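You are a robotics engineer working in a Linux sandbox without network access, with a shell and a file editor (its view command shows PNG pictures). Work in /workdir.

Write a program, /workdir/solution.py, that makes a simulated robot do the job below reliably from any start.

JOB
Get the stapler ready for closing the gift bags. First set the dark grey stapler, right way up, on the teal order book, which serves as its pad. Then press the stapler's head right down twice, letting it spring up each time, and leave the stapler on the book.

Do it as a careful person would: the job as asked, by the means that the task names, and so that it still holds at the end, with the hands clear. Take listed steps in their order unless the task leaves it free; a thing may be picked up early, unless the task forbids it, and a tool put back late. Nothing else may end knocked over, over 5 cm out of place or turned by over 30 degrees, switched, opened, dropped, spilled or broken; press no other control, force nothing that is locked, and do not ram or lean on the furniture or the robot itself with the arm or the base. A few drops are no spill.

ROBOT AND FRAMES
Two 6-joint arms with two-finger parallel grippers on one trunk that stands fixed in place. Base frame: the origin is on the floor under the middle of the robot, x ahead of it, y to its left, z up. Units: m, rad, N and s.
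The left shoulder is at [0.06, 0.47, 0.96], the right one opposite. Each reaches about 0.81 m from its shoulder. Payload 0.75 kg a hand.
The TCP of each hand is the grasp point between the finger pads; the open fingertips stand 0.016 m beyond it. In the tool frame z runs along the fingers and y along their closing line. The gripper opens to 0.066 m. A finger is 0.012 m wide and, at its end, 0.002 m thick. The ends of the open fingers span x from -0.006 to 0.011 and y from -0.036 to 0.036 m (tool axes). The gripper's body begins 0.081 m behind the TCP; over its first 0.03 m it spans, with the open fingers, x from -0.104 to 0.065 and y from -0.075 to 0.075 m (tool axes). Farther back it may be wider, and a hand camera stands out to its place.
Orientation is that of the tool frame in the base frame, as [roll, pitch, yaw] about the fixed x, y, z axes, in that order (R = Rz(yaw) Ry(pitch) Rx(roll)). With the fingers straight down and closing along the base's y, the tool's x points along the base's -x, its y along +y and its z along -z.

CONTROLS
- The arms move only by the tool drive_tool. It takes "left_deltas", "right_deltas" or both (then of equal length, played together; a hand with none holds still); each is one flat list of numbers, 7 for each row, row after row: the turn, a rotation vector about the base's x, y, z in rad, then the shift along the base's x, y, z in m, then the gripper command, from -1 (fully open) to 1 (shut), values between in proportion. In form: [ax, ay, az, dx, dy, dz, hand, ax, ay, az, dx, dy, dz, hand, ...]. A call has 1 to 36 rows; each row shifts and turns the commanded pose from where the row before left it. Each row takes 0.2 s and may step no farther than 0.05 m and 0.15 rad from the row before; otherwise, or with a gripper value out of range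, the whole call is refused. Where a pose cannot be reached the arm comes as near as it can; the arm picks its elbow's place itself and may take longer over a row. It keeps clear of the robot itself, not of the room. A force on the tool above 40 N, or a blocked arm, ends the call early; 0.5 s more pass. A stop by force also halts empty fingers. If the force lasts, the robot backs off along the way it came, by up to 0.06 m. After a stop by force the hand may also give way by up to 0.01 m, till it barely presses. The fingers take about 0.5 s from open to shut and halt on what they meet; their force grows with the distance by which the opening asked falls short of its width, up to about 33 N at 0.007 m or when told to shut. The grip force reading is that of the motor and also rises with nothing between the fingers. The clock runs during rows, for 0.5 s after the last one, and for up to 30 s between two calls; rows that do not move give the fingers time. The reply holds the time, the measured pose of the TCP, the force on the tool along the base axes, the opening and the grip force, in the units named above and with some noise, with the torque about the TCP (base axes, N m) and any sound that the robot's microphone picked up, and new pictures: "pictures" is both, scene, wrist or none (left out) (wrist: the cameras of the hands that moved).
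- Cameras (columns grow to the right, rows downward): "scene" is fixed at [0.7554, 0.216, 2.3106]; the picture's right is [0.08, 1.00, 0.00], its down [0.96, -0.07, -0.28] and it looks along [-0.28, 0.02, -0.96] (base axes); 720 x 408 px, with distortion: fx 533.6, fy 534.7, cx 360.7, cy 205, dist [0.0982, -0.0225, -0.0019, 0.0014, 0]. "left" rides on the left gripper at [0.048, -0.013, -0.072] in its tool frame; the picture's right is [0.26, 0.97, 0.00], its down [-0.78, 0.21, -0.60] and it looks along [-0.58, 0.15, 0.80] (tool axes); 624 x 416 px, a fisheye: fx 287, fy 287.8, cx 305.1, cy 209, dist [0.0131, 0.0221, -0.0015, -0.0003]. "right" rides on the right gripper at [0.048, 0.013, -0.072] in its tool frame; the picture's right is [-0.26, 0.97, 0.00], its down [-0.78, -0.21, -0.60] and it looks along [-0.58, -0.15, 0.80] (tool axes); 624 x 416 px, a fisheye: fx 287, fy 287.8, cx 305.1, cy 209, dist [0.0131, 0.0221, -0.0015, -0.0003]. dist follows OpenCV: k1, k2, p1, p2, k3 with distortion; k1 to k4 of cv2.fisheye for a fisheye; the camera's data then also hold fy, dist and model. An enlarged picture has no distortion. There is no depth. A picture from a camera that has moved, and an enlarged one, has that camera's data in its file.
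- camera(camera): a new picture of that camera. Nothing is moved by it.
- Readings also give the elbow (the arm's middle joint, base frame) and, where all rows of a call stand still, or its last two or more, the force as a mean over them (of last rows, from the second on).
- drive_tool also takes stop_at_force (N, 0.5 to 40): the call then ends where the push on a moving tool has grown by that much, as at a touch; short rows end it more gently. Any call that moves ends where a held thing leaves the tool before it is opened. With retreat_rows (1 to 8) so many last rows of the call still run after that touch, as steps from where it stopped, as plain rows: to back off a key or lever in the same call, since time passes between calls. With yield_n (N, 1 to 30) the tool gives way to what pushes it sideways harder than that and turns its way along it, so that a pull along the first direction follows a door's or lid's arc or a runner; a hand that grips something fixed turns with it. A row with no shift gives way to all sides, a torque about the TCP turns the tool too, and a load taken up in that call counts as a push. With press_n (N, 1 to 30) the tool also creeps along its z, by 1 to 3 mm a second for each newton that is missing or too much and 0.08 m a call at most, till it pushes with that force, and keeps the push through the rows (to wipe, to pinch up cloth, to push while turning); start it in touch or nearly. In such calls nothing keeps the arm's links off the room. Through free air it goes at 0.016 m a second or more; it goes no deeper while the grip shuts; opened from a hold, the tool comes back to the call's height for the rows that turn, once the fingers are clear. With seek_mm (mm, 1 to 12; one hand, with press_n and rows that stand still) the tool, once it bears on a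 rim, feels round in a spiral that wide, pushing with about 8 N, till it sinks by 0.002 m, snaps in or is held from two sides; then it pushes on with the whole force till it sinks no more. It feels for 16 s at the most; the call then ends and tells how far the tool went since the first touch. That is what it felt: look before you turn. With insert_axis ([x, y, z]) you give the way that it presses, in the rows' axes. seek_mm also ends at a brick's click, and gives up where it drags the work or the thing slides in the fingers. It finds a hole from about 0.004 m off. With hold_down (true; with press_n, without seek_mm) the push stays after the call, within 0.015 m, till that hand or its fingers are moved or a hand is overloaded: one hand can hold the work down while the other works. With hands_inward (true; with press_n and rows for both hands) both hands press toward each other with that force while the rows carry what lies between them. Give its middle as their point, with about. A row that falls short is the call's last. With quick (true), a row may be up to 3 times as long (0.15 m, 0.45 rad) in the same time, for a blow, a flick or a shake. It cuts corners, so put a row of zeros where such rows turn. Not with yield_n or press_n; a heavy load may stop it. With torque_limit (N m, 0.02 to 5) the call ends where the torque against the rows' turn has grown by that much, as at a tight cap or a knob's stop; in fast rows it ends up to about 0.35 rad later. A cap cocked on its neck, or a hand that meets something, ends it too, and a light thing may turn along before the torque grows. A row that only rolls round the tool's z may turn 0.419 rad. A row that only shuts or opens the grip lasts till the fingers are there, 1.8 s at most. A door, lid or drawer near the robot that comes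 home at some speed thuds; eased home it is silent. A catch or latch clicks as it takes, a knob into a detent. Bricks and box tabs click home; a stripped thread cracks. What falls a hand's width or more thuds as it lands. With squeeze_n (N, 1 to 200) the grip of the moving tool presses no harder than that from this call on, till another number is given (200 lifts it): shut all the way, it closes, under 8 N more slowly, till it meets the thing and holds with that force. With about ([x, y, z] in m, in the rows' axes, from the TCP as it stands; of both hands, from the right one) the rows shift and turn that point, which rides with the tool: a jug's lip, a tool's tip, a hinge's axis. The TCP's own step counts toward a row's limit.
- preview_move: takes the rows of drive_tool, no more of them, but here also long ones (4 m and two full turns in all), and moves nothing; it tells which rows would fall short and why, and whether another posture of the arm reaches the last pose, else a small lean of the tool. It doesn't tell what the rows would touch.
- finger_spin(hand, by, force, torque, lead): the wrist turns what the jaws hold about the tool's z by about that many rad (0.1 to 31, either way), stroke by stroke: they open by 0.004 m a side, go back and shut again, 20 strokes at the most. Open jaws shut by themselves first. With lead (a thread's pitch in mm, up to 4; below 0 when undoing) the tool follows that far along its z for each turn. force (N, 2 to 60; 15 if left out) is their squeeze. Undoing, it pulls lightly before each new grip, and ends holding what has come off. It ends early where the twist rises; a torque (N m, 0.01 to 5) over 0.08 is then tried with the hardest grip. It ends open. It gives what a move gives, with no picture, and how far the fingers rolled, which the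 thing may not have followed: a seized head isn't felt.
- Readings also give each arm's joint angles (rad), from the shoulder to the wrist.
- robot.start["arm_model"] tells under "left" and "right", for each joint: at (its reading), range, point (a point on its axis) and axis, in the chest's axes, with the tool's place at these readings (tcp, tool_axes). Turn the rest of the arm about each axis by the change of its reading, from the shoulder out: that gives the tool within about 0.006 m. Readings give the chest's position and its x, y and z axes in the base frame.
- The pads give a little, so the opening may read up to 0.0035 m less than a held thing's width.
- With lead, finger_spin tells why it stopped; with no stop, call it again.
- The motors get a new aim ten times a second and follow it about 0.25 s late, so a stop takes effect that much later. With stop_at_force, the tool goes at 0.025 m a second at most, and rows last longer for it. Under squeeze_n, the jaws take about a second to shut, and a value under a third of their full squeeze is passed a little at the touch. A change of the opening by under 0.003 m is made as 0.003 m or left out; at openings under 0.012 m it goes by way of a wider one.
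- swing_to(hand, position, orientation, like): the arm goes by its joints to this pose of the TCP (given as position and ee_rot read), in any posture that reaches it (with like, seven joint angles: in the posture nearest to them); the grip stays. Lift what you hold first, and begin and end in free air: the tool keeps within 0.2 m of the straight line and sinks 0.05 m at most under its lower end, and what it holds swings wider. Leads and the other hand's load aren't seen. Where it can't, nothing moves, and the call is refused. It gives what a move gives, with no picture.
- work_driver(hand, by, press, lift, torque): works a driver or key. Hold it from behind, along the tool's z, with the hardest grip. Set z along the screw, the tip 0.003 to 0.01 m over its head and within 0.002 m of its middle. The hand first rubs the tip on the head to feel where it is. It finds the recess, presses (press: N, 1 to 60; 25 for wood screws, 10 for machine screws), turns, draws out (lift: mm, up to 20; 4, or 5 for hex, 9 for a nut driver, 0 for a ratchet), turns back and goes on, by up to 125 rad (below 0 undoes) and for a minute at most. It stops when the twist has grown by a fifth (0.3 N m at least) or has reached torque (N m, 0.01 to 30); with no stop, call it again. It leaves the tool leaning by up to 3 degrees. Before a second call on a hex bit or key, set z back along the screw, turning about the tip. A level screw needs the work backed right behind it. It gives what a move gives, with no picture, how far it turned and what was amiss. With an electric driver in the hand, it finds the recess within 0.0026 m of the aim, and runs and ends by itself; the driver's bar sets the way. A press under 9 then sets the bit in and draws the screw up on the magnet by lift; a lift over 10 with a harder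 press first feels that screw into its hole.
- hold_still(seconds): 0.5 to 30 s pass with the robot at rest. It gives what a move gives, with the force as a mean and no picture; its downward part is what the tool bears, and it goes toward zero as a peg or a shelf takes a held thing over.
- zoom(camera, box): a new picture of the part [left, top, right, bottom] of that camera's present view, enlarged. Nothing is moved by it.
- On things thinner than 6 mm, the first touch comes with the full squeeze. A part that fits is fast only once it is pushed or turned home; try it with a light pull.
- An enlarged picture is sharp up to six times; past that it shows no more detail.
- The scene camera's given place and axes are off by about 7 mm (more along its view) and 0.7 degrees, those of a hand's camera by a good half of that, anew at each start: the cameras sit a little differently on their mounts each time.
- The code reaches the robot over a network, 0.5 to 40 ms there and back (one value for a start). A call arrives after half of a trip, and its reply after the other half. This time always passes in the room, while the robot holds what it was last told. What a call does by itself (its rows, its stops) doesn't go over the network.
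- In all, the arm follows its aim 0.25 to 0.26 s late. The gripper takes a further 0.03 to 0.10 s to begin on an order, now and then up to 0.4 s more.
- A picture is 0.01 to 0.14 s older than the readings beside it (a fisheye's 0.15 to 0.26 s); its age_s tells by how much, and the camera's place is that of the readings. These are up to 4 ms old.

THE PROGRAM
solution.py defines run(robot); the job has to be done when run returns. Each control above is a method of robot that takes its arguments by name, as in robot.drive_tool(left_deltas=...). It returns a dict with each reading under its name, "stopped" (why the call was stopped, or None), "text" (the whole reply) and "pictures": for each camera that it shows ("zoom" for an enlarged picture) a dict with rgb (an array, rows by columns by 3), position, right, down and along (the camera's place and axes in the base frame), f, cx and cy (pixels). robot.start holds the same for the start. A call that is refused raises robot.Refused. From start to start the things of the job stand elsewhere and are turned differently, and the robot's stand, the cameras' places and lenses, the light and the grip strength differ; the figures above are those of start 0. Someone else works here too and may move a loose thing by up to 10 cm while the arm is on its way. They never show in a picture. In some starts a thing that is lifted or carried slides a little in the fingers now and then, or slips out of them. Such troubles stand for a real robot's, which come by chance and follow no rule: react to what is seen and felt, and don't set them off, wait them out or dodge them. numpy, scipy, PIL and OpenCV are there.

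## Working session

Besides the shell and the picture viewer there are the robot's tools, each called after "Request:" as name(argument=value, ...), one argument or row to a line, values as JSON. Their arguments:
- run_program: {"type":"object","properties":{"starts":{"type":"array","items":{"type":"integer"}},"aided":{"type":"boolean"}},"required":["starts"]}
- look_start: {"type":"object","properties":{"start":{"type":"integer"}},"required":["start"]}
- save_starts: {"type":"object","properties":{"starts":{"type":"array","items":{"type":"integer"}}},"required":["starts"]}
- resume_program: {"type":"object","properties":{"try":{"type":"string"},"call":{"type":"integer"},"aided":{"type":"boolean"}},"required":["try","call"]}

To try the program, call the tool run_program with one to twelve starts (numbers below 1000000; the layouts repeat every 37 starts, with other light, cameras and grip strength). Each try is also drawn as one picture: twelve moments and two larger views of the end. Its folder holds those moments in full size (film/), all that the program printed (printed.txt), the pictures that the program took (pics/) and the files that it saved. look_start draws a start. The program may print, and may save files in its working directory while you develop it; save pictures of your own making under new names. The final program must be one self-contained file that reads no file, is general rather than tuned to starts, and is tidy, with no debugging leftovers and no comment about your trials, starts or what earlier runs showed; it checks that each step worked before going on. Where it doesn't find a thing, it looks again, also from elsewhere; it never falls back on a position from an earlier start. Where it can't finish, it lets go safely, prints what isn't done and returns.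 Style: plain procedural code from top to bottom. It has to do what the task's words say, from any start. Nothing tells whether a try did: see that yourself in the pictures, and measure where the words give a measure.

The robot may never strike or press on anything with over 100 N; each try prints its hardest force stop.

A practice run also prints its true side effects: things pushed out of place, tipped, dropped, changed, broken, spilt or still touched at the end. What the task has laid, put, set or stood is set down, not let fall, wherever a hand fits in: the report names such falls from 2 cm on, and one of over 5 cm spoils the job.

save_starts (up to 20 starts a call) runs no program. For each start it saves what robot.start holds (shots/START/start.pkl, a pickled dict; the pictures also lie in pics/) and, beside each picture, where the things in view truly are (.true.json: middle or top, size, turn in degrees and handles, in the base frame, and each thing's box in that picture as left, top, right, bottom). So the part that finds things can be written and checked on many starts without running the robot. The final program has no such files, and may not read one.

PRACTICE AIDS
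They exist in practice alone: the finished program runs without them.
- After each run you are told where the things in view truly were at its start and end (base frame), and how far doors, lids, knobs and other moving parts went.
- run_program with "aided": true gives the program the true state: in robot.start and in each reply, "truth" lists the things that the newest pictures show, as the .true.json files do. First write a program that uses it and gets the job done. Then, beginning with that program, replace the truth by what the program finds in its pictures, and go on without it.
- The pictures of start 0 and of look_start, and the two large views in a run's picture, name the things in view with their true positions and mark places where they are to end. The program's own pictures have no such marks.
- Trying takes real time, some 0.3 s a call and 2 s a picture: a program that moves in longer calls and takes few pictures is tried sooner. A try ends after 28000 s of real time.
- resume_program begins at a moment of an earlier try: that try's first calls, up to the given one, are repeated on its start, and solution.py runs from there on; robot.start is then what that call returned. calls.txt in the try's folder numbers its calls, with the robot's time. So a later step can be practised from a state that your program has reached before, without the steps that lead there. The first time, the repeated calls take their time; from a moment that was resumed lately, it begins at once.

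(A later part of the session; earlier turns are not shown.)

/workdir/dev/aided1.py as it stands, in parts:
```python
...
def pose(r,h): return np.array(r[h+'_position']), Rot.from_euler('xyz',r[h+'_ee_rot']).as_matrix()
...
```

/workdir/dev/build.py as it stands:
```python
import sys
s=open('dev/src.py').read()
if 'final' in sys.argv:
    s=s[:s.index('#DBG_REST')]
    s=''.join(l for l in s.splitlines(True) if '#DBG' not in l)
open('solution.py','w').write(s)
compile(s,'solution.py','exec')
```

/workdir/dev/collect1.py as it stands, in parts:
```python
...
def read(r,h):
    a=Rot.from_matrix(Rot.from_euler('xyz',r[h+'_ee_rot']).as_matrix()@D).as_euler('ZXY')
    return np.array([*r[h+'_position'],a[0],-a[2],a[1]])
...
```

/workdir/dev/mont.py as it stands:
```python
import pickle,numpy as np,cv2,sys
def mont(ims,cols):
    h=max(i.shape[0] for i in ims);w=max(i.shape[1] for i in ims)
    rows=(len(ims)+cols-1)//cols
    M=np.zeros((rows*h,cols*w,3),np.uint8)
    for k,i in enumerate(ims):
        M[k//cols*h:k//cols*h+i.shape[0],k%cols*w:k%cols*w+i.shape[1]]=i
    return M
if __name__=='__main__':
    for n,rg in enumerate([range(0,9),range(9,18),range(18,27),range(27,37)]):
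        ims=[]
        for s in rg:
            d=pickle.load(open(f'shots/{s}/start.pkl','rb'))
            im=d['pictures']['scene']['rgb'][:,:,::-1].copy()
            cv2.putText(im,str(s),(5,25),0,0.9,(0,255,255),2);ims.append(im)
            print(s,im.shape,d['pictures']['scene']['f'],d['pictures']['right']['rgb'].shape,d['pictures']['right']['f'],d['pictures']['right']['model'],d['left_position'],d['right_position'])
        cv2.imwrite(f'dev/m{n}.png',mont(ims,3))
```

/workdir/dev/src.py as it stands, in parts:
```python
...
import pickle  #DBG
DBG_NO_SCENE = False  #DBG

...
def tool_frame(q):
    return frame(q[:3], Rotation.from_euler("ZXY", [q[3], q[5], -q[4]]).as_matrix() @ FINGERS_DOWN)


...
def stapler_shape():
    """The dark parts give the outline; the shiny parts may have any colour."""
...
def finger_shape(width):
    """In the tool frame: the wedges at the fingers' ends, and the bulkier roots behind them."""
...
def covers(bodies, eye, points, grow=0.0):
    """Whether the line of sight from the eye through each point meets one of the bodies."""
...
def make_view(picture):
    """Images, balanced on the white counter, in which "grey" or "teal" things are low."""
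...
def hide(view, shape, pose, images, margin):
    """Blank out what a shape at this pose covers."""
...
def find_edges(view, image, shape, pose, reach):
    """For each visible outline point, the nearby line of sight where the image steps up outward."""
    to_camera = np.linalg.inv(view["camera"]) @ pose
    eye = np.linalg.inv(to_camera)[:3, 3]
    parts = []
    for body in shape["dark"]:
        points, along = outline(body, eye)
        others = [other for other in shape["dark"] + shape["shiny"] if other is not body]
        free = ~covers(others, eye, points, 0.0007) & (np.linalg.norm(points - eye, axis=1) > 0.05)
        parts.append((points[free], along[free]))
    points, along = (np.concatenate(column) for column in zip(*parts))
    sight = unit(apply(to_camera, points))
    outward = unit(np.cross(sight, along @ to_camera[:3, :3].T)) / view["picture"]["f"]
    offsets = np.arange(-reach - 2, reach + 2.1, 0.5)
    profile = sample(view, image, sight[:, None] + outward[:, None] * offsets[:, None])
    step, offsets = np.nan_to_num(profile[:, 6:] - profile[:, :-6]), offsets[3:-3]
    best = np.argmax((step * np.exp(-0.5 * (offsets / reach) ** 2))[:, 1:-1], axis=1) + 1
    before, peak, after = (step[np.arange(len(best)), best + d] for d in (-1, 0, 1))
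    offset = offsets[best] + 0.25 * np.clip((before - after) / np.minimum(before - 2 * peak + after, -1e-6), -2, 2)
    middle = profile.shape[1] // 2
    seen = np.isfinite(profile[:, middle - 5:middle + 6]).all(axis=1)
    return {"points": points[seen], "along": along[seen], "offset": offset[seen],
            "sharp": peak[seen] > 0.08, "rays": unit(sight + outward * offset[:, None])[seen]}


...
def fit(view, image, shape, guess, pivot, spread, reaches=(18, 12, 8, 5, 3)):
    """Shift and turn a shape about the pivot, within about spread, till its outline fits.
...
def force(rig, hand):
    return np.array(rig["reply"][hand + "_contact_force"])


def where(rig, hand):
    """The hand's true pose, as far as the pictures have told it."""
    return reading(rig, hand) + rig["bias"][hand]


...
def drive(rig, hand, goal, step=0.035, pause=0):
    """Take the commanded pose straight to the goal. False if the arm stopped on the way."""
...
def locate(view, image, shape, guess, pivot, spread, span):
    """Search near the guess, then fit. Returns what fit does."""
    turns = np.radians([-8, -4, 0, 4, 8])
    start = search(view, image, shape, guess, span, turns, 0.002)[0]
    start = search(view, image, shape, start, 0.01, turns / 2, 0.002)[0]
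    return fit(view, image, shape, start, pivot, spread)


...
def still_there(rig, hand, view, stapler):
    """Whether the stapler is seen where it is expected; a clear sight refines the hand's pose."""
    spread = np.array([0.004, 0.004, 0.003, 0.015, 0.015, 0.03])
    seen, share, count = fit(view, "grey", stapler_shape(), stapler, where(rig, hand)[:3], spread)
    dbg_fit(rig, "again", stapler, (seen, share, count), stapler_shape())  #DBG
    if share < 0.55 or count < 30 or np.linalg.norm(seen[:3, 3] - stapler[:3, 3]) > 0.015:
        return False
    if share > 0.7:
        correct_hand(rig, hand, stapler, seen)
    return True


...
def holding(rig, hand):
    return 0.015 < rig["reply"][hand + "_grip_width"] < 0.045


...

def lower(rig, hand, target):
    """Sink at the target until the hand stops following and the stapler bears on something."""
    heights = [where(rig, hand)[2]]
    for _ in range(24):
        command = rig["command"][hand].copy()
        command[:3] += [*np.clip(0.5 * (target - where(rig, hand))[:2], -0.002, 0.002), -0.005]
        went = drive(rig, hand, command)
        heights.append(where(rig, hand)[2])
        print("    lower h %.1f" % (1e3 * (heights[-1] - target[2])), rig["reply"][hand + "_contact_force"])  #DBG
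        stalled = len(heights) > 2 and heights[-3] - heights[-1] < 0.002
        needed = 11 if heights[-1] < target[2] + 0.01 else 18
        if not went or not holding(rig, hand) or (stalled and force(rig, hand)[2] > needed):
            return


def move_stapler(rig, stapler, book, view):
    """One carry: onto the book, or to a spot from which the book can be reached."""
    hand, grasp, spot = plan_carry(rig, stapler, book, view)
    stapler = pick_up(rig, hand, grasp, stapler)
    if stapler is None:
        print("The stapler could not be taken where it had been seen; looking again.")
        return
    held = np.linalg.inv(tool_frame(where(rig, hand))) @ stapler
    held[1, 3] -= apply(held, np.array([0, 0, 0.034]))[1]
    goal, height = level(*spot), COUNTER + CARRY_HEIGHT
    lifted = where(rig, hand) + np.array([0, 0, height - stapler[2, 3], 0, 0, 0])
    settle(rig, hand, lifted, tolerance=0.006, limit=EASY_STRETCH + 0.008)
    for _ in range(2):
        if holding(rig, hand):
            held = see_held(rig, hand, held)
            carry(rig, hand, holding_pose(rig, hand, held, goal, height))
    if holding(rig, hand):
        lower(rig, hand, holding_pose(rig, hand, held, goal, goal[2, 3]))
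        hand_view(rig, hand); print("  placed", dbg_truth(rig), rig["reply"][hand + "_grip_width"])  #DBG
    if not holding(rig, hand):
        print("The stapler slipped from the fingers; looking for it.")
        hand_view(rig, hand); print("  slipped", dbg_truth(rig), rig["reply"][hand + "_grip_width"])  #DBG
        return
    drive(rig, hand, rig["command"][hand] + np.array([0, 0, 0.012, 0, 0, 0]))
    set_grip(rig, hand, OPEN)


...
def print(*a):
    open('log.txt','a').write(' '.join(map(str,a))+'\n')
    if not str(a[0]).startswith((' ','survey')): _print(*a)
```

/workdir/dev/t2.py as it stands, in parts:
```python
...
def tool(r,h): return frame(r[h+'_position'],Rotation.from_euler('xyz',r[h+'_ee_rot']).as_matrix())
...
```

View /workdir/dev/v.png

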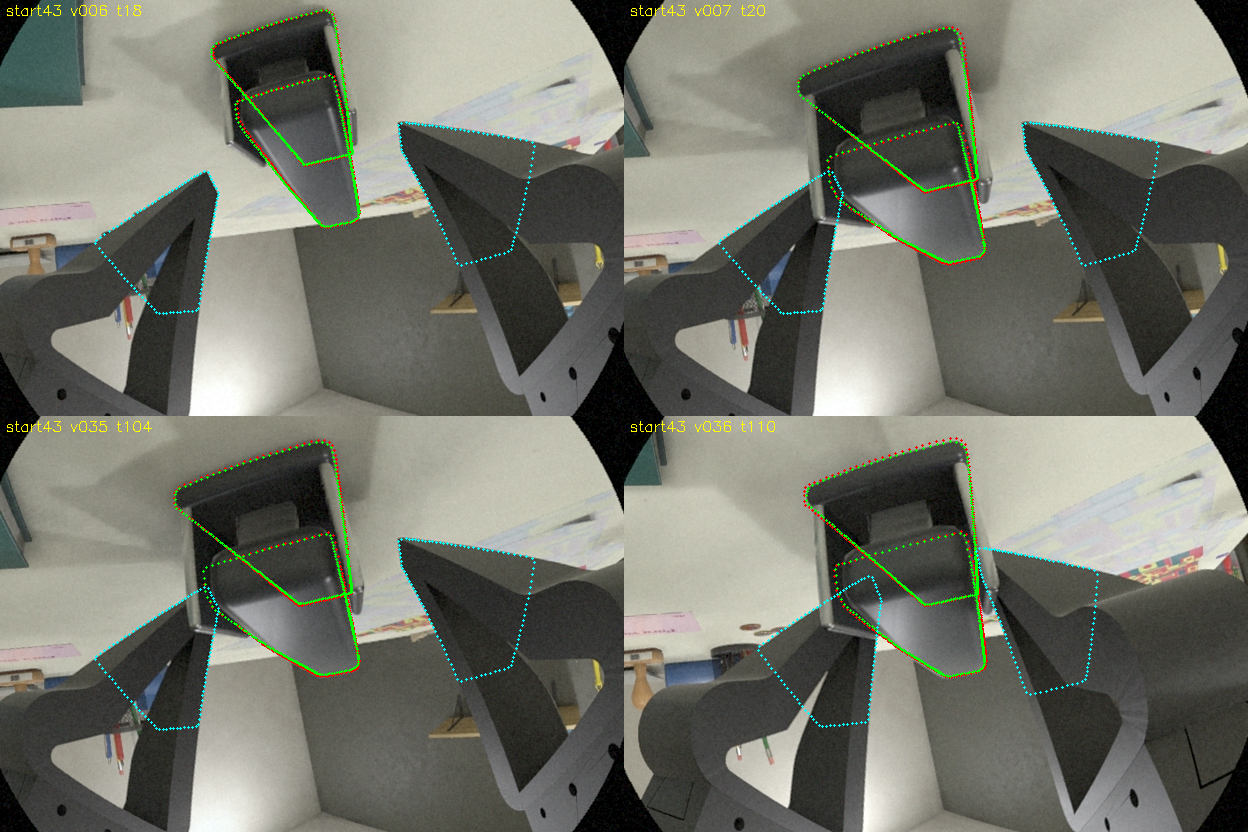

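```bash
cd /workdir && python3 - <<'E'
import glob,re
for f in sorted(glob.glob('runs/00[7-9]*/log.txt')+glob.glob('runs/01*/log.txt')):
    cur=[]
    for l in open(f):
        m=re.match(r'\s+lower h (\S+) \[(.*)\]',l)
        if m:
            F=[float(x) for x in m.group(2).split(',')]
            cur.append('%.0f/%.0f'%(float(m.group(1)),F[2]))
        elif cur and not l.startswith('  !!'):
            print(f[5:-8],' '.join(cur)); cur=[]
E
```

```text
012_start42 31/5 26/6 23/6 17/6 13/6 7/6 3/6 2/9 1/14
012_start42 18/0 15/0 13/1 12/2 9/2 5/1 4/2 1/5 1/7 1/11 1/11
012_start43 20/3 16/5 11/4 6/5 2/5 1/10 0/14
012_start52 31/0 27/1 23/1 20/1 17/2 15/2 11/2 9/3 6/4 4/4 1/5 -2/6 -2/15 -3/17
012_start52 23/1 20/2 18/3 14/3 12/4 10/3 6/4 5/7 4/13 4/17
012_start54 23/3 20/2 15/2 10/1 9/2 6/3 4/3 3/6 1/6 -2/8 -3/11 -3/14
012_start58 31/1 30/1 27/1 27/2 24/4 22/4 20/5 16/5 11/4 6/3 2/5 0/6 0/11 -1/12
012_start58 19/1 17/2 13/1 8/2 5/2 2/3 1/9 1/14
012_start66 33/-2 33/1 29/1 26/3 22/2 19/4 16/4 12/5 10/5 6/5 2/8 1/14 0/19
012_start66 22/5 13/5 9/4 5/4 -0/4 -4/5 -6/15 -6/17 -7/18
012_start68 30/3 22/5 15/5 4/5 4/12 4/13
012_start68 23/3 17/4 11/4 7/5 2/4 -1/11 -1/14 -1/15
012_start69 34/-3 35/-1 32/3 26/2 21/1 21/3 16/2 13/3 8/3 8/3 4/4 2/4 1/8 -1/8 -2/11 -2/14
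012_start69 21/1 17/1 15/2 10/2 8/3 6/4 4/8 2/17 1/20 -1/22 -2/27 -4/30 -8/30 -12/27 -12/2
```

```bash
cd /workdir && cp dev/src.py dev/src_v2.py && python3 - <<'E'
s=open('dev/src.py').read()
old='''        free = ~covers(others, eye, points, 0.0007) & (np.linalg.norm(points - eye, axis=1) > 0.05)
'''
new='''        # Edges are clear only against the counter, and not right before the lens.
        far = np.linalg.norm(points - eye, axis=1)
        free = ~covers(others, eye, points, 0.0007) & (far > 0.05) & ((eye - points) @ pose[2, :3] > 0.3 * far)
'''
assert old in s
s=s.replace(old,new)
old=s[s.index('def lower('):s.index('def move_stapler(')]
new='''def lower(rig, hand, target):
    """Sink at the target until the hand stops following and the stapler bears on something."""
    for _ in range(24):
        before, command = where(rig, hand), rig["command"][hand].copy()
        command[:3] += [*np.clip(0.5 * (target - before)[:2], -0.002, 0.002), -0.005]
        went = drive(rig, hand, command)
        height = where(rig, hand)[2]
        print("    lower h %.1f" % (1e3 * (height - target[2])), rig["reply"][hand + "_contact_force"])  #DBG
        near = height < target[2] + 0.01
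        bears = before[2] - height < 0.0028 and force(rig, hand)[2] > (11 if near else 18)
        if bears or (near and not went) or not holding(rig, hand):
            return


'''
s=s.replace(old,new)
open('dev/src.py','w').write(s)
E
cat > dev/rp.py <<'E'
import sys,glob,pickle,numpy as np
sys.path.insert(0,'dev')
import src,src_v2
from multiprocessing import Pool
def one(f):
    d=pickle.load(open(f,'rb')); out=[]
    if 'where' not in d: return out
    for tag,g,s,sh,n,*r in d.get('fits',[]):
        if tag not in('again','held','first'): continue
        res=[]
        for M in (src_v2,src):
            v=M.make_view(d['picture']); v['camera']=d['camera']; tool=M.tool_frame(d['where'])
            M.hide(v,M.finger_shape(d['reply'][d['tag']+'_grip_width']),tool,('grey','teal'),4)
            if tag=='again': x=M.fit(v,'grey',M.stapler_shape(),g,d['where'][:3],np.array([0.004,0.004,0.003,0.015,0.015,0.03]))
            elif tag=='held': x=M.fit(v,'grey',M.stapler_shape(),g,tool[:3,3],np.array([0.003,0.003,0.004,0.06,0.06,0.06]),(24,18,12,8,5,3))
            else: x=M.locate(v,'grey',M.stapler_shape(),g,d['where'][:3],np.array([0.02,0.02,0.012,0.06,0.06,0.08]),0.045)
            res.append(x)
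        E=np.linalg.inv(res[0][0])@res[1][0]
        out.append((f,tag,res[0][1],res[0][2],res[1][1],res[1][2],1e3*np.linalg.norm(E[:3,3]),np.degrees(d['where'][4])))
    return out
if __name__=='__main__':
    fs=sorted(glob.glob('runs/011*/v*.pkl')+glob.glob('runs/012*/v*.pkl')+glob.glob('runs/008*/v*.pkl'))
    with Pool() as p: R=sum(p.map(one,fs),[])
    print(len(R))
    for r in R:
        if min(r[2],r[4])<0.8 or r[6]>1.0 or r[5]<60: print('%s %s old %.2f %d new %.2f %d d %.1f lean %.0f'%(r[0][5:-4],*r[1:]))
E
nproc; time python3 dev/rp.py; python3 - <<'E'
import glob,json
t=set()
for f in glob.glob('/workdir/shots/*/pics/*scene.true.json'):
    d=json.load(open(f)); d=d if isinstance(d,list) else d.get('things',d)
    for x in d:
        if x['name']=='dark grey stapler': t.add((x.get('tilt'),x['centre'][2]))
print(t)
E
```

```text
2
300
008_start1/v006 again old 0.00 0 new 0.00 0 d 0.0 lean 20
008_start1/v013 again old 0.83 145 new 1.00 41 d 0.1 lean 35
008_start1/v014 held old 0.58 66 new 1.00 5 d 3.2 lean 34
008_start1/v015 held old 0.55 63 new 1.00 4 d 1.4 lean 35
008_start1/v022 again old 0.96 49 new 0.96 49 d 0.0 lean -19
008_start1/v037 again old 0.98 50 new 0.98 50 d 0.0 lean -19
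008_start21/v006 again old 0.09 16 new 0.09 16 d 0.0 lean 36
008_start21/v013 again old 0.84 161 new 1.00 85 d 2.9 lean 35
008_start21/v014 again old 0.78 149 new 0.30 26 d 5.5 lean 38
008_start21/v015 held old 0.43 39 new 0.96 45 d 7.8 lean 36
008_start21/v016 held old 0.43 41 new 0.81 34 d 0.9 lean 36
008_start21/v023 again old 0.94 50 new 0.94 50 d 0.0 lean -7
008_start21/v035 again old 0.91 48 new 0.91 48 d 0.0 lean -9
008_start33/v007 again old 0.90 166 new 1.00 76 d 1.4 lean 35
008_start33/v008 held old 0.91 82 new 1.00 23 d 4.1 lean 35
008_start33/v009 held old 0.79 62 new 1.00 27 d 1.2 lean 27
008_start33/v016 again old 1.00 56 new 1.00 56 d 0.0 lean -22
008_start33/v031 again old 1.00 53 new 1.00 53 d 0.0 lean -24
008_start34/v008 held old 1.00 59 new 1.00 59 d 0.0 lean 20
008_start34/v009 held old 1.00 58 new 1.00 58 d 0.0 lean 20
008_start6/v005 again old 0.93 192 new 0.79 124 d 6.6 lean 40
008_start6/v006 again old 0.91 189 new 0.79 89 d 2.2 lean 40
008_start6/v007 again old 1.00 210 new 1.00 34 d 2.7 lean 40
008_start6/v008 again old 0.68 111 new 1.00 14 d 1.1 lean 40
008_start6/v014 again old 0.93 189 new 0.88 113 d 2.1 lean 39
008_start6/v015 again old 0.98 186 new 0.43 13 d 10.1 lean 39
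008_start6/v016 again old 0.87 156 new 0.86 25 d 4.3 lean 40
008_start6/v017 held old 0.30 48 new 1.00 14 d 9.0 lean 38
008_start6/v018 held old 0.42 67 new 1.00 12 d 12.1 lean 39
008_start6/v026 again old 1.00 203 new 1.00 177 d 1.1 lean 20
008_start6/v028 held old 1.00 87 new 1.00 37 d 0.4 lean 19
008_start6/v029 held old 1.00 87 new 1.00 40 d 0.5 lean 19
008_start6/v036 again old 1.00 48 new 1.00 48 d 0.0 lean -12
008_start6/v047 again old 1.00 45 new 1.00 45 d 0.0 lean -12
008_start8/v008 again old 1.00 105 new 1.00 87 d 3.1 lean 28
008_start8/v009 held old 0.93 65 new 1.00 47 d 0.5 lean 28
008_start8/v010 held old 1.00 77 new 1.00 48 d 1.3 lean 27
011_start12/v007 again old 0.87 153 new 1.00 78 d 1.4 lean 35
011_start12/v008 held old 0.70 70 new 1.00 13 d 0.6 lean 35
011_start12/v009 held old 0.99 99 new 1.00 13 d 0.8 lean 35
011_start21/v007 again old 0.91 123 new 0.76 35 d 3.5 lean 35
011_start21/v008 held old 0.97 116 new 0.95 54 d 0.5 lean 34
011_start21/v009 held old 0.94 112 new 0.93 53 d 0.6 lean 35
011_start21/v028 again old 0.69 45 new 0.69 45 d 0.0 lean -5
011_start21/v030 again old 0.82 47 new 0.82 47 d 0.0 lean -7
011_start26/v008 held old 0.97 33 new 0.97 33 d 0.0 lean 20
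011_start26/v009 held old 0.97 31 new 0.97 31 d 0.0 lean 20
011_start26/v016 again old 1.00 211 new 1.00 142 d 1.3 lean 35
011_start26/v017 again old 1.00 181 new 1.00 59 d 0.1 lean 35
011_start26/v018 held old 0.92 68 new 1.00 12 d 1.0 lean 35
011_start26/v019 held old 0.74 51 new 1.00 13 d 0.3 lean 33
011_start26/v026 again old 1.00 50 new 1.00 50 d 0.0 lean -34
011_start26/v028 again old 0.98 43 new 0.98 43 d 0.0 lean -36
011_start26/v030 again old 0.96 50 new 0.96 50 d 0.0 lean -33
011_start9/v018 again old 1.00 118 new 1.00 58 d 0.8 lean 35
011_start9/v019 held old 1.00 84 new 1.00 44 d 0.3 lean 34
011_start9/v020 held old 0.96 94 new 1.00 1 d 3.8 lean 35
012_start42/v008 held old 0.86 95 new 1.00 30 d 1.1 lean 28
012_start42/v009 held old 1.00 111 new 0.97 29 d 0.8 lean 27
012_start42/v015 again old 0.10 17 new 0.10 17 d 0.0 lean 29
012_start42/v022 again old 0.94 136 new 0.94 63 d 3.3 lean 36
012_start42/v023 held old 0.90 99 new 0.85 52 d 0.6 lean 36
012_start42/v024 held old 0.90 103 new 0.84 51 d 0.7 lean 36
012_start43/v006 again old 0.87 159 new 1.00 31 d 1.3 lean 48
012_start43/v007 again old 0.51 84 new 1.00 31 d 0.6 lean 47
012_start43/v011 first old 1.00 181 new 0.67 62 d 1.6 lean 46
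012_start43/v013 again old 0.88 164 new 1.00 31 d 1.1 lean 47
012_start43/v014 again old 0.51 91 new 1.00 31 d 0.6 lean 47
012_start43/v019 again old 1.00 190 new 1.00 59 d 0.5 lean 47
012_start43/v020 again old 0.87 158 new 1.00 31 d 1.2 lean 48
012_start43/v021 again old 0.42 75 new 1.00 31 d 0.6 lean 47
012_start43/v025 first old 1.00 167 new 0.97 90 d 1.5 lean 46
012_start43/v027 again old 0.81 148 new 1.00 31 d 1.3 lean 47
012_start43/v028 again old 0.49 87 new 1.00 31 d 0.6 lean 47
012_start43/v032 first old 1.00 168 new 1.00 84 d 1.1 lean 46
012_start43/v034 again old 0.85 155 new 1.00 31 d 1.3 lean 47
012_start43/v035 again old 0.63 107 new 1.00 31 d 0.6 lean 47
012_start43/v036 held old 0.50 89 new 1.00 31 d 0.7 lean 47
012_start43/v037 held old 0.47 79 new 1.00 31 d 2.3 lean 47
012_start52/v017 again old 1.00 136 new 1.00 66 d 1.1 lean 28
012_start52/v018 held old 1.00 115 new 1.00 46 d 0.1 lean 28
012_start52/v019 held old 0.90 104 new 0.81 30 d 2.1 lean 28
012_start54/v007 again old 1.00 38 new 0.00 0 d 0.8 lean 36
012_start54/v008 held old 1.00 25 new 0.00 0 d 0.2 lean 35
012_start54/v009 held old 1.00 64 new 0.00 0 d 5.3 lean 36
012_start58/v006 again old 0.97 196 new 0.96 124 d 1.6 lean 41
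012_start58/v007 again old 0.86 84 new 0.86 70 d 1.1 lean 41
012_start58/v008 held old 0.54 84 new 0.90 83 d 0.5 lean 40
012_start58/v009 held old 0.53 83 new 0.89 82 d 0.4 lean 41
012_start66/v010 held old 0.95 59 new 0.95 59 d 0.0 lean 17
012_start66/v018 again old 1.00 133 new 1.00 33 d 1.2 lean 28
012_start66/v019 held old 1.00 107 new 1.00 9 d 1.4 lean 28
012_start66/v020 held old 1.00 107 new 1.00 19 d 1.9 lean 29
012_start68/v007 again old 0.67 133 new 0.91 135 d 5.3 lean 20
012_start68/v008 held old 0.53 66 new 0.86 66 d 12.0 lean 20
012_start68/v009 held old 1.00 129 new 1.00 74 d 1.9 lean 20
012_start68/v017 again old 0.85 58 new 1.00 20 d 3.3 lean 28
012_start68/v018 again old 1.00 119 new 1.00 84 d 4.2 lean 28
012_start68/v019 held old 1.00 44 new 1.00 5 d 0.8 lean 27
012_start68/v020 held old 1.00 67 new 0.00 0 d 0.7 lean 29
012_start69/v006 again old 0.91 126 new 1.00 48 d 0.6 lean 41
012_start69/v007 again old 0.74 112 new 1.00 20 d 0.3 lean 41
012_start69/v008 held old 0.65 67 new 0.00 0 d 0.9 lean 42
012_start69/v009 held old 0.76 78 new 0.00 0 d 1.4 lean 41
{(0, 0.937)}
real	0m31.885s
user	0m53.488s
sys	0m5.459s
```

```bash
cd /workdir && python3 - <<'E'
s=open('dev/src.py').read()
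old='''        free = ~covers(others, eye, points, 0.0007) & (np.linalg.norm(points - eye, axis=1) > 0.05)
'''
new='''        # Edges are clear only against the counter, and not right before the lens.
        far = np.linalg.norm(points - eye, axis=1)
        free = ~covers(others, eye, points, 0.0007) & (far > 0.05) & ((eye - points) @ pose[2, :3] > 0.3 * far)
'''
s=s.replace(new,old)
open('dev/src.py','w').write(s)
E
python3 dev/ov.py 2 012_start68 6 7 8 9 012_start58 7 8; sed -n 5,16p runs/012_start68/log.txt | cut -c1-200
```

```text
  plan relay 1.17 ('left', (0, np.float64(0.3490658503988659), 0)) [0.3925     0.0125     0.92       4.71238898]
  v004 first       -1.0  20.6  -6.2   2.7   2.5  -2.0 sh 0.98 n 251 o 0.95 
  v005 again       -1.3  -1.3   0.9  -0.4   0.3  -0.5 sh 0.88 n 170  
  v006 again        1.0  -0.0  -0.4  -0.7   0.7  -0.4 sh 0.85 n 165  
  v007 again        5.5  -0.6   1.0   0.0  -0.1  -0.3 sh 0.67 n 133  
  grasp err [ 0.8 -0.9 -0.8 -0.6 -0.1 -0.2] [-130.   20.   -0.] 0.545
  v008 held         9.1   1.6   7.9   2.1  -5.5   2.2 sh 0.53 n 66  ([0.433, 0.115, 0.968], -39.0, 0, 0.95) -0.0 ([0.519, -0.082], -29.0)
  v009 held        -1.5   0.6   0.9   1.2  -0.5   0.2 sh 1.00 n 129  ([0.403, 0.008, 0.965], 0.0, 3, 0.943) -0.0 ([0.519, -0.082], -29.0)
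    lower h 30.1 [-0.4, 0.1, 2.9]
    lower h 22.4 [7.1, -9.6, 5.1]
    lower h 14.8 [9.0, -12.5, 5.3]
    lower h 4.5 [15.1, -19.1, 5.2]
```

View /workdir/dev/v.png

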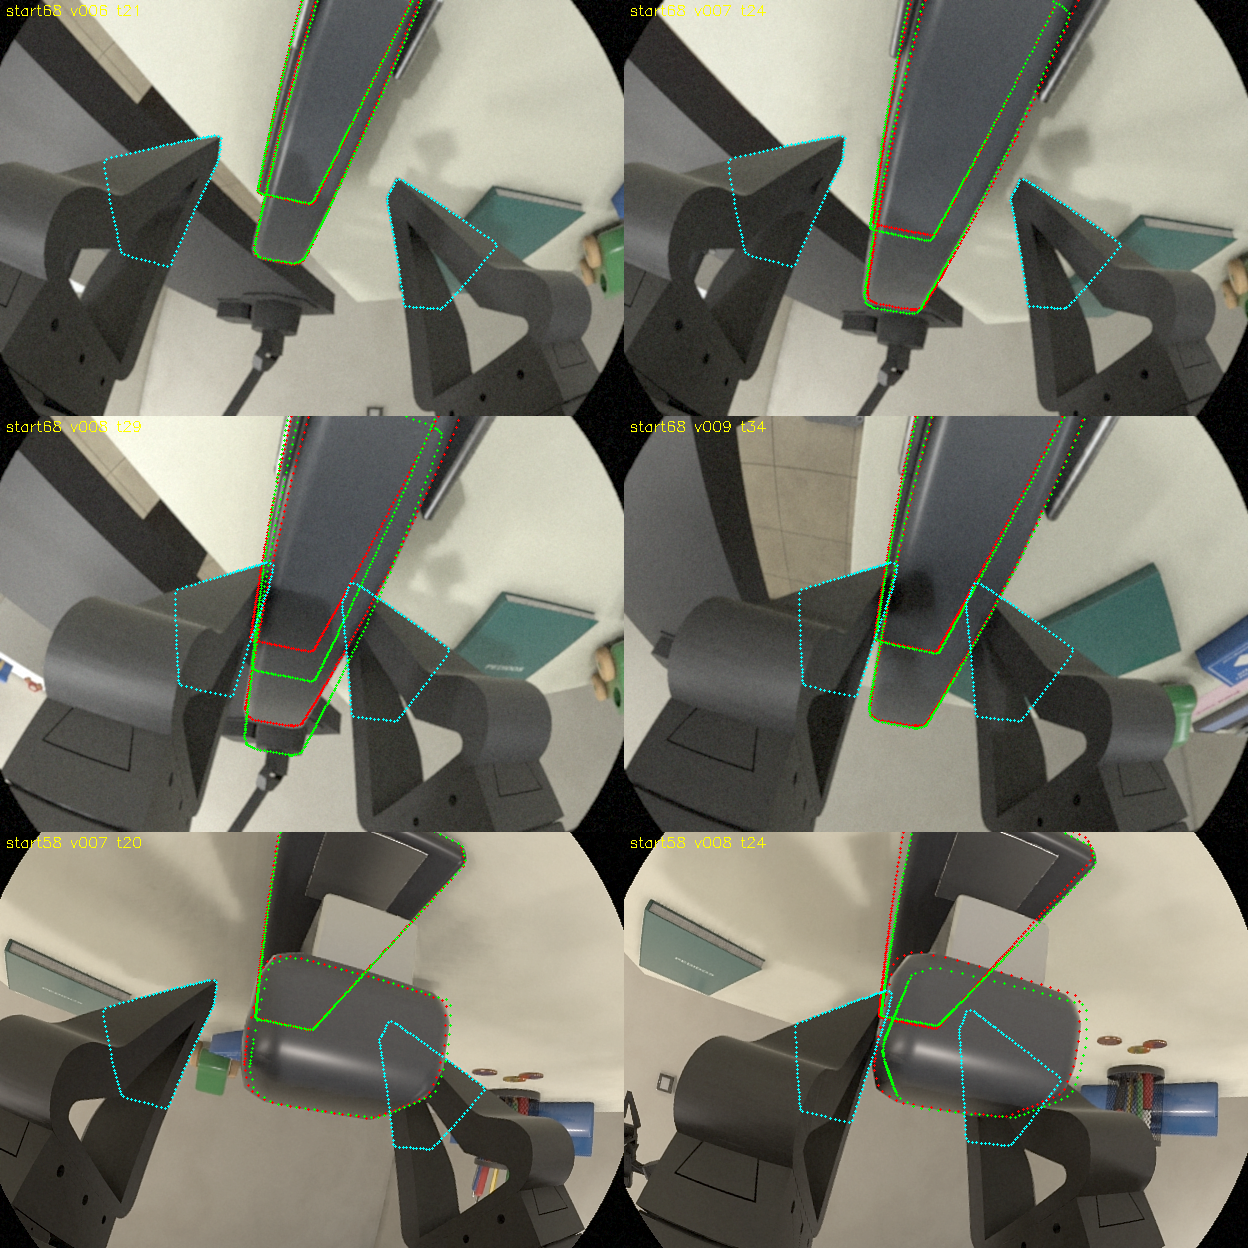

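```bash
cd /workdir && python3 - <<'E'
s=open('dev/src.py').read()
old='''    if share < 0.55 or count < 30 or np.linalg.norm(seen[:3, 3] - stapler[:3, 3]) > 0.015:
        return False
'''
new='''    shift = np.linalg.norm(seen[:3, 3] - stapler[:3, 3])
    # Edges before a dark background go unconfirmed, so less is asked of a fit that stays in place.
    if share < (0.35 if shift < 0.004 else 0.55) or count < 30 or shift > 0.015:
        return False
'''
assert old in s
s=s.replace(old,new).replace('DBG_NO_SCENE = False','DBG_NO_SCENE = True')
open('dev/src.py','w').write(s)
E
python3 dev/build.py
```

```text
(no output)
```

Request:
run_program(
  starts=[39,40,44],
  aided=true,
)

```text
start 39: the program ran to its end; ended at 196 s after 173 calls; force stops 1, the hardest at 42 N; side effects: none; picture: runs/013_start39/film.png
truly, at the start (base frame, m): dark grey stapler middle [0.477, 0.073, 0.937], turned -157.0 degrees; teal order book middle [0.441, -0.122, 0.924], turned -102.0 degrees; stapler head middle [0.475, 0.077, 0.952], turned to -0.0 degrees (shut 0.0, open 8.0); pack of cards middle [0.64, -0.1, 0.929], turned -98.0 degrees; toy car middle [0.63, -0.22, 0.951], turned -70.0 degrees
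truly, at the end (base frame, m): dark grey stapler middle [0.442, -0.125, 0.946], turned 78.0 degrees; teal order book middle [0.441, -0.122, 0.924], turned -102.0 degrees; stapler head middle [0.446, -0.126, 0.961], turned to -0.0 degrees (shut 0.0, open 8.0); wrapping paper sheet middle [0.625, 0.512, 0.921], its own corners [[0.375, 0.814, 0.92], [0.396, 0.194, 0.92], [0.875, 0.21, 0.92], [0.855, 0.83, 0.921]], 100% lying open; wrapping paper sheet middle [0.635, 0.544, 0.921], its own corners [[0.383, 0.845, 0.92], [0.407, 0.226, 0.925], [0.886, 0.244, 0.92], [0.863, 0.863, 0.921]], 100% lying open
truly, parts that move: stapler head turns from 0 (shut) to 8 (open) degrees: -0 at the start, -0 to 8 on the way, -0 at the end
Done: the stapler stands on the book and its head was pressed twice.

start 40: the program ran to its end; ended at 277 s after 151 calls; force stops 0; side effects: none; picture: runs/013_start40/film.png
truly, at the start (base frame, m): dark grey stapler middle [0.377, 0.172, 0.937], turned 81.0 degrees; teal order book middle [0.373, -0.039, 0.924], turned 71.0 degrees; stapler head middle [0.381, 0.171, 0.952], turned to -0.0 degrees (shut 0.0, open 8.0)
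truly, at the end (base frame, m): dark grey stapler middle [0.377, 0.172, 0.937], turned 81.0 degrees; teal order book middle [0.373, -0.039, 0.924], turned 71.0 degrees; stapler head middle [0.381, 0.171, 0.952], turned to -0.0 degrees (shut 0.0, open 8.0); wrapping paper sheet middle [0.575, 0.562, 0.921], its own corners [[0.325, 0.864, 0.92], [0.346, 0.244, 0.92], [0.825, 0.26, 0.92], [0.805, 0.88, 0.921]], 100% lying open; wrapping paper sheet middle [0.585, 0.594, 0.921], its own corners [[0.333, 0.895, 0.92], [0.357, 0.276, 0.925], [0.836, 0.294, 0.92], [0.813, 0.913, 0.921]], 100% lying open; wrapping paper sheet middle [0.556, 0.663, 0.92], its own corners [[0.354, 0.949, 0.92], [0.283, 0.444, 0.923], [0.758, 0.377, 0.92], [0.829, 0.882, 0.92]], 100% lying open; wrapping paper sheet middle [0.609, 0.658, 0.92], its own corners [[0.422, 0.996, 0.923], [0.322, 0.399, 0.92], [0.796, 0.32, 0.92], [0.895, 0.917, 0.92]], 100% lying open
truly, parts that move: stapler head turns from 0 (shut) to 8 (open) degrees: -0 at the start, -0 to -0 on the way, -0 at the end
The stapler could not be taken where it had been seen; looking again.
The stapler could not be taken where it had been seen; looking again.
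The stapler could not be taken where it had been seen; looking again.
The stapler could not be taken where it had been seen; looking again.
The stapler could not be taken where it had been seen; looking again.
The stapler could not be taken where it had been seen; looking again.
The stapler could not be taken where it had been seen; looking again.
The stapler could not be taken where it had been seen; looking again.
The stapler could not be taken where it had been seen; looking again.
The stapler could not be taken where it had been seen; looking again.
The stapler could not be taken where it had been seen; looking again.
The stapler could not be taken where it had been seen; looking again.
Not done: the stapler is not seen to stand on the book.
Not done: the head was pressed right down 0 of 2 times.

start 44: the program ran to its end; ended at 454 s after 286 calls; force stops 26, the hardest at 40 N; side effects: none; picture: runs/013_start44/film.png
truly, at the start (base frame, m): dark grey stapler middle [0.405, 0.029, 0.937], turned 48.0 degrees; teal order book middle [0.479, -0.156, 0.924], turned -9.0 degrees; stapler head middle [0.408, 0.026, 0.952], turned to -0.0 degrees (shut 0.0, open 8.0); toy car middle [0.63, -0.22, 0.951], turned -70.0 degrees; pack of cards middle [0.64, -0.1, 0.929], turned -98.0 degrees
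truly, at the end (base frame, m): dark grey stapler middle [0.464, -0.161, 0.946], turned -10.0 degrees; teal order book middle [0.479, -0.156, 0.924], turned -9.0 degrees; stapler head middle [0.463, -0.165, 0.961], turned to -0.0 degrees (shut 0.0, open 8.0); wrapping paper sheet middle [0.625, 0.512, 0.921], its own corners [[0.375, 0.814, 0.92], [0.396, 0.194, 0.92], [0.875, 0.21, 0.92], [0.855, 0.83, 0.921]], 100% lying open; wrapping paper sheet middle [0.635, 0.544, 0.921], its own corners [[0.383, 0.845, 0.92], [0.407, 0.226, 0.925], [0.886, 0.244, 0.92], [0.863, 0.863, 0.921]], 100% lying open; wrapping paper sheet middle [0.659, 0.608, 0.92], its own corners [[0.472, 0.946, 0.923], [0.372, 0.349, 0.92], [0.846, 0.27, 0.92], [0.945, 0.867, 0.92]], 100% lying open
truly, parts that move: stapler head turns from 0 (shut) to 8 (open) degrees: -0 at the start, -0 to -0 on the way, -0 at the end; kitchen scale tare button slides from 0 (shut) to 2 (open) mm: -0 at the start, -0 to -0 on the way, -0 at the end
The stapler could not be taken where it had been seen; looking again.
The stapler could not be taken where it had been seen; looking again.
The stapler could not be taken where it had been seen; looking again.
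The stapler could not be taken where it had been seen; looking again.
The stapler could not be taken where it had been seen; looking again.
The stapler could not be taken where it had been seen; looking again.
The stapler could not be taken where it had been seen; looking again.
The stapler could not be taken where it had been seen; looking again.
The stapler could not be taken where it had been seen; looking again.
The stapler could not be taken where it had been seen; looking again.
Not done: the stapler is not seen to stand on the book.
Not done: the head was pressed right down 0 of 2 times.
```

```bash
cd /workdir; head -30 runs/013_start40/log.txt | cut -c1-200; echo; head -40 runs/013_start44/log.txt | cut -c1-200; python3 dev/sm.py runs/013_start39 runs/013_start44 | cut -c1-2500
```

```text
  v002 scene teal   4.2   3.2  -1.3   0.4   0.1   3.2 sh 1.00 n 229 o 1.00 
  v002 scene grey  24.9   0.6  17.7   1.7  -2.4   9.2 sh 0.75 n 185 o 0.58 
survey margin -406.0 ([0.377, 0.172, 0.937], 81.0, 0, 0.92) -0.0 ([0.373, -0.039], 71.0) 11.9
  plan direct 23.54 ('left', (0, np.float64(0.8203047484373349), 0.04)) 552
  plan relay 24.99 ('left', (0, np.float64(0.8203047484373349), 0.04)) [ 0.3425     -0.1375      0.92        5.75958653]
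  v003 first       64.9  -3.0 -14.1   6.2   7.5  12.9 sh 0.53 n 136 o 0.38 
The stapler could not be taken where it had been seen; looking again.
  v005 scene teal   4.2   3.0  -1.1   0.4   0.1   3.2 sh 1.00 n 230 o 1.00 
  v005 scene grey  25.7   0.6  16.6   1.6  -2.1   9.1 sh 0.74 n 183 o 0.59 
survey margin -406.5 ([0.377, 0.172, 0.937], 81.0, 0, 0.92) -0.0 ([0.373, -0.039], 71.0) 33.9
  plan direct 23.57 ('left', (0, np.float64(0.8203047484373349), 0.04)) 552
  plan relay 25.03 ('left', (0, np.float64(0.8203047484373349), 0.04)) [ 0.3425     -0.1375      0.92        5.75958653]
  v006 first       58.7  -5.5 -14.1   6.9   9.8   5.1 sh 0.65 n 162 o 0.40 
The stapler could not be taken where it had been seen; looking again.
  v008 scene teal   4.2   2.9  -1.2   0.4   0.1   3.2 sh 1.00 n 229 o 1.00 
  v008 scene grey  25.2   0.0  17.5   2.1  -2.2   8.6 sh 0.83 n 207 o 0.56 
survey margin -406.3 ([0.377, 0.172, 0.937], 81.0, 0, 0.92) -0.0 ([0.373, -0.039], 71.0) 55.9
  plan direct 23.47 ('left', (0, np.float64(0.8203047484373349), 0.04)) 552
  plan relay 24.93 ('left', (0, np.float64(0.8203047484373349), 0.04)) [ 0.3425     -0.1375      0.92        5.75958653]
  v009 first       58.9  -1.4 -14.6   8.1   9.9   4.7 sh 0.61 n 152 o 0.39 
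The stapler could not be taken where it had been seen; looking again.
  v011 scene teal   4.3   3.3  -1.2   0.4   0.1   3.2 sh 1.00 n 229 o 1.00 
  v011 scene grey  31.0   2.0  14.4   1.6  -2.3   9.3 sh 0.81 n 202 o 0.59 
survey margin -410.8 ([0.377, 0.172, 0.937], 81.0, 0, 0.92) -0.0 ([0.373, -0.039], 71.0) 78.0
  plan direct 24.03 ('left', (0, np.float64(0.8203047484373349), 0.04)) 556
  plan relay 25.49 ('left', (0, np.float64(0.8203047484373349), 0.04)) [ 0.3425     -0.1375      0.92        5.75958653]
  v012 first       45.2  -5.3 -13.6   6.8  10.6   3.7 sh 0.66 n 165 o 0.36 
The stapler could not be taken where it had been seen; looking again.
  v014 scene teal   4.3   3.0  -1.2   0.4   0.1   3.2 sh 1.00 n 229 o 1.00 
  v014 scene grey  28.2   1.3  15.6   1.2  -2.3   8.6 sh 0.81 n 206 o 0.61 

  v002 scene teal  -3.8  12.8  14.1  -1.6   1.3  -0.8 sh 0.99 n 260 o 0.99 
  v002 scene grey   5.1  -6.5  -5.5   4.9  -2.1 166.5 sh 1.00 n 217 o 0.66 
survey margin -136.3 ([0.405, 0.029, 0.937], 48.0, 0, 0.92) -0.0 ([0.479, -0.156], -9.0) 14.5
  plan direct 1.76 ('right', (3.141592653589793, np.float64(0.17453292519943295), 0)) 6954
  plan relay 1.02 ('left', (0, np.float64(0.3490658503988659), 0)) [ 0.3675     -0.0125      0.92        4.97418837]
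  v003 first      -10.5   0.5  -1.8   2.8   1.7  -0.1 sh 0.90 n 149 o 0.73 
  v004 again        0.6  -0.6  -0.9   0.9  -0.9   0.4 sh 0.99 n 190  
  v005 again       -1.7   0.2   0.9   0.6  -0.5  -0.2 sh 0.99 n 198  
  v006 again       -0.9  -0.2   0.3   0.0  -0.5  -0.1 sh 0.97 n 197  
  grasp err [ 1.9 -1.2 -3.1  0.  -0.4 -0. ] [-43.  20.  -0.] 0.529
  v007 held        -1.2   0.1  -0.2   0.0  -0.2  -0.0 sh 0.95 n 130  ([0.405, 0.028, 0.969], 48.0, 0, 0.952) -0.0 ([0.479, -0.156], -9.0)
  v008 held         2.2  -0.1   0.1  -0.3   0.7   0.1 sh 1.00 n 136  ([0.353, -0.013, 0.978], 17.0, 2, 0.957) -0.0 ([0.479, -0.156], -9.0)
    lower h 29.8 [11.9, -17.6, 2.8]
    lower h 24.0 [10.5, -17.9, 1.3]
    lower h 18.0 [10.8, -17.8, 2.3]
    lower h 14.7 [10.3, -17.9, 2.2]
    lower h 11.1 [8.8, -15.0, 2.9]
    lower h 6.9 [9.5, -14.8, 1.4]
    lower h 5.8 [7.4, -11.5, 2.1]
    lower h 2.8 [6.5, -10.8, 3.7]
    lower h 1.2 [6.5, -10.0, 5.0]
    lower h -0.5 [4.8, -6.8, 5.5]
    lower h -3.0 [8.0, -12.4, 11.3]
  placed ([0.354, -0.013, 0.938], 16.0, 1, 0.92) -0.0 ([0.479, -0.156], -9.0) 0.0282
  v011 scene teal  -4.0  13.1  14.0  -1.4   1.3  -0.9 sh 0.99 n 258 o 0.99 
  v011 scene grey  10.2  -3.4 -10.1   3.0   0.7 154.6 sh 0.96 n 161 o 0.87 
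survey margin -139.4 ([0.352, -0.011, 0.937], 16.0, 0, 0.92) -0.0 ([0.479, -0.156], -9.0) 66.2
  plan direct 0.10 ('right', (3.141592653589793, np.float64(0.3490658503988659), 0)) 6902
  plan relay 0.86 ('right', (3.141592653589793, np.float64(0.3490658503988659), 0)) [ 0.3675     -0.0375      0.92        4.97418837]
  v012 first        2.3  -4.7 -13.7   2.0  -4.9   0.6 sh 0.98 n 120 o 0.98 
  v013 again        2.0  -1.0   3.6  -0.1   0.1   0.4 sh 0.99 n 154  
  v014 again       -0.7  -1.1  -0.4  -0.6   0.3   0.2 sh 0.97 n 149  
  v015 again        2.1  -2.0   1.3  -0.3  -0.3  -0.4 sh 0.95 n 60  
  v016 again       -1.7   0.9  -1.6  -0.3   1.0   1.3 sh 0.89 n 111  
  grasp err [-1.1 -1.  -4.2 -1.4 -1.4  0.1] [103.  19.   0.] 0.542
  v017 held         0.8   0.9   0.3  -1.1   0.1  -0.7 sh 0.95 n 76  ([0.352, -0.012, 0.968], 17.0, 0, 0.95) -0.0 ([0.479, -0.156], -9.0)
  v018 held         0.1   1.5   0.0   2.2  -0.1   0.1 sh 0.96 n 79  ([0.466, -0.16, 0.969], -8.0, 1, 0.951) -0.0 ([0.479, -0.156], -9.0)
    lower h 29.4 [1.1, 1.5, -1.6]
    lower h 29.1 [6.3, 3.8, 3.6]
    lower h 24.1 [9.2, 5.5, 4.3]
== 013_start39
   M-218.8 | G[-67. 20. 0.] 0.545 | pl[('0', '0.92')]0.0282 | M-179.4 | G[74. 28. 0.] 0.542 | pl[('1', '0.929')]0.0282 | M4.6 | !! 150.9  F | P 13.4 give 0.29 touch 15.6 ang 8.0 | P 14.7 give 0.02 touch 11.4 ang 8.0 | v027 scene grey 9,-22,-7,-1,-0,-175 sh0.58 n58 0.48  | M18.8
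== 013_start44
   M-136.3 | G[-43. 20. -0.] 0.529 | pl[('1', '0.92')]0.0282 | M-139.4 | v012 first 2,-5,-14,2,-5,1 sh0.98 n120 0.98  | G[103. 19. 0.] 0.542 | pl[('0', '0.929')]0.0267 | v021 scene teal -27,-17,-22,0,2,-4 sh0.39 n147 0.39  | v021 scene teal -3,-13,-11,1,-0,1 sh0.09 n36 0.09  | v021 scene teal 26,18,2,0,0,-4 sh0.05 n9 0.05  | v022 scene teal -10,13,-5,-1,-2,5 sh0.43 n170 0.43  | v022 scene teal 13,21,8,-0,-1,18 sh0.74 n136 0.74  | v022 scene grey 5,34,-11,-1,1,10 sh0.75 n195 0.49  | M-454.7 | v023 first -25,-12,-11,-4,-5,1 sh0.45 n118 0.44  | The stapler could not be taken w | !! 137.2  F | !! 138.2  F | v025 scene teal -29,-15,-21,-0,0,2 sh0.42 n156 0.42  | v025 scene teal -5,-5,-8,0,-0,1 sh0.08 n32 0.08  | v025 scene teal 14,17,1,0,0,-3 sh0.03 n6 0.03  | v026 scene teal -5,-25,-4,0,-2,7 sh0.45 n178 0.45  | v026 scene teal 11,12,9,-0,-1,8 sh0.77 n138 0.77  | v026 scene grey 3,36,-11,-0,1,11 sh0.76 n198 0.65  | M-457.0 | v027 first 0,1,-24,-4,6,-8 sh0.45 n110 0.32  | The stapler could not be taken w | !! 167.9  F | !! 168.9  F | v029 scene teal -25,-14,-20,0,-1,1 sh0.41 n155 0.41  | v029 scene teal -7,-7,-8,0,-0,-2 sh0.08 n33 0.08  | v029 scene teal 15,13,1,0,0,-5 sh0.04 n8 0.04  | v030 scene teal -8,-24,-4,-0,-2,7 sh0.44 n174 0.44  | v030 scene teal 13,8,10,-0,-1,8 sh0.76 n135 0.76  | v030 scene grey 2,35,-10,-0,1,10 sh0.75 n196 0.45  | M-455.6 | v031 first 6,3,-25,-2,5,-4 sh0.47 n117 0.34  | The stapler could not be taken w | !! 199.4  F | !! 200.4  F | !! 201.5  F | v033 scene teal -29,-14,-21,0,0,2 sh0.41 n151 0.41  | v033 scene teal -4,-11,-8,1,-0,-1 sh0.08 n33 0.08  | v033 scene teal 23,17,1,0,0,-4 sh0.04 n8 0.04  | v034 scene teal -10,-17,-4,-1,-2,-3 sh0.44 n174 0.44  | v034 scene grey 2,35,-12,-1,1,10 sh0.75 n197 0.52  | M-455.2 | v035 first -33,-11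,-12,4,-7,1 sh0.52 n154 0.45  | The stapler could not be taken w | !! 232.1  F | !! 233.1  F | !! 234.1  F | v037 scene teal -31,-17,-25,1,1,4 sh0.45 n169 0.45  | v037 scene teal -7,-7,-8,0,-0,-1 sh0.08 n31 0.08  | v037 scene teal 16,13,1,0,0,-7 sh0.04 n8 0.04  | v038 scene teal -9,21,-4,-1,-2,4 sh0.42 n164 0.42  | v038 scene grey -2,44,-20,-1,-4,5 sh0.75 n210 0.49  | M-458.8 | v039 first -21,-24,-8,2,-5,7 sh0.45 n120 0.46  | The stapler could not be taken w | !! 264.9  F | !! 266.0  F | !! 267.1  F | v041 scene teal -24,-16,-22,0,1,3 sh0.39 n145 0.39  | v041 scene teal -6,-7,-10,1,-0,1 sh0.08 n32 0.08  | v041 scene teal 25,16,2,0,0,-6 sh0.04 n7 0.04  | v042 scene teal -13,-15,-4,-1,-2,-4 sh0.44 n174 0.44
```

```bash
cd /workdir && python3 dev/ov.py 2 013_start40 2 3 013_start44 21 22 23 11; grep -h "scene grey" runs/00[6-9]*/log.txt runs/01[0-2]*/log.txt | awk '{print $(NF-4), $(NF-2)}' | sort -n | head -12 | tr '\n' ';'; echo; grep -h "scene teal" runs/00[6-9]*/log.txt runs/01[0-2]*/log.txt | awk '{print $(NF-4), $(NF-2)}' | sort -n | head -12| tr '\n' ';'; echo; awk '$1>=128 && $1<=142' runs/013_start44/moves.txt
```

```text
0.57 127;0.86 194;0.97 232;0.99 155;0.99 156;0.99 166;0.99 167;0.99 171;0.99 197;0.99 232;0.99 236;0.99 237;
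0.70 276;0.85 333;0.94 367;0.95 374;0.99 390;0.99 390;0.99 390;1.00 390;1.00 390;1.00 390;1.00 390;1.00 390;
129.3 left cmd [0.27 0.51 1.13 0.   0.   0.  ] err [ 0.3  2.7  3.7  0.1 -0.9 -1.3] F [6.3, 0.3, -1.3] w 0.066 str 0.433
134.5 right cmd [ 0.754 -0.203  1.02  -0.004  0.86   0.6  ] err [ 1.8 -2.1 -8.6 -0.1 -0.7 -0. ] F [-33.2, -11.8, -5.3] w 0.0657 str 0.600
137.2 right cmd [ 0.717 -0.221  1.062 -0.004  0.86   0.6  ] err [ 30.1  12.7 -65.1  -1.3  -2.8  -0.8] F [-33.4, -11.5, -5.9] w 0.0657 str 0.592
138.2 right cmd [ 0.718 -0.223  1.054 -0.006  0.851  0.599] err [ 15.8   8.8 -46.7  -2.1  -3.7  -0.9] F [-32.6, -10.9, -6.7] w 0.0657 str 0.585
139.4 right cmd [ 0.718 -0.223  1.054 -0.006  0.851  0.599] err [  6.4   4.8 -24.7  -1.2  -2.5  -0.8] F [34.5, 12.2, 4.5] w 0.0657 str 0.579
```

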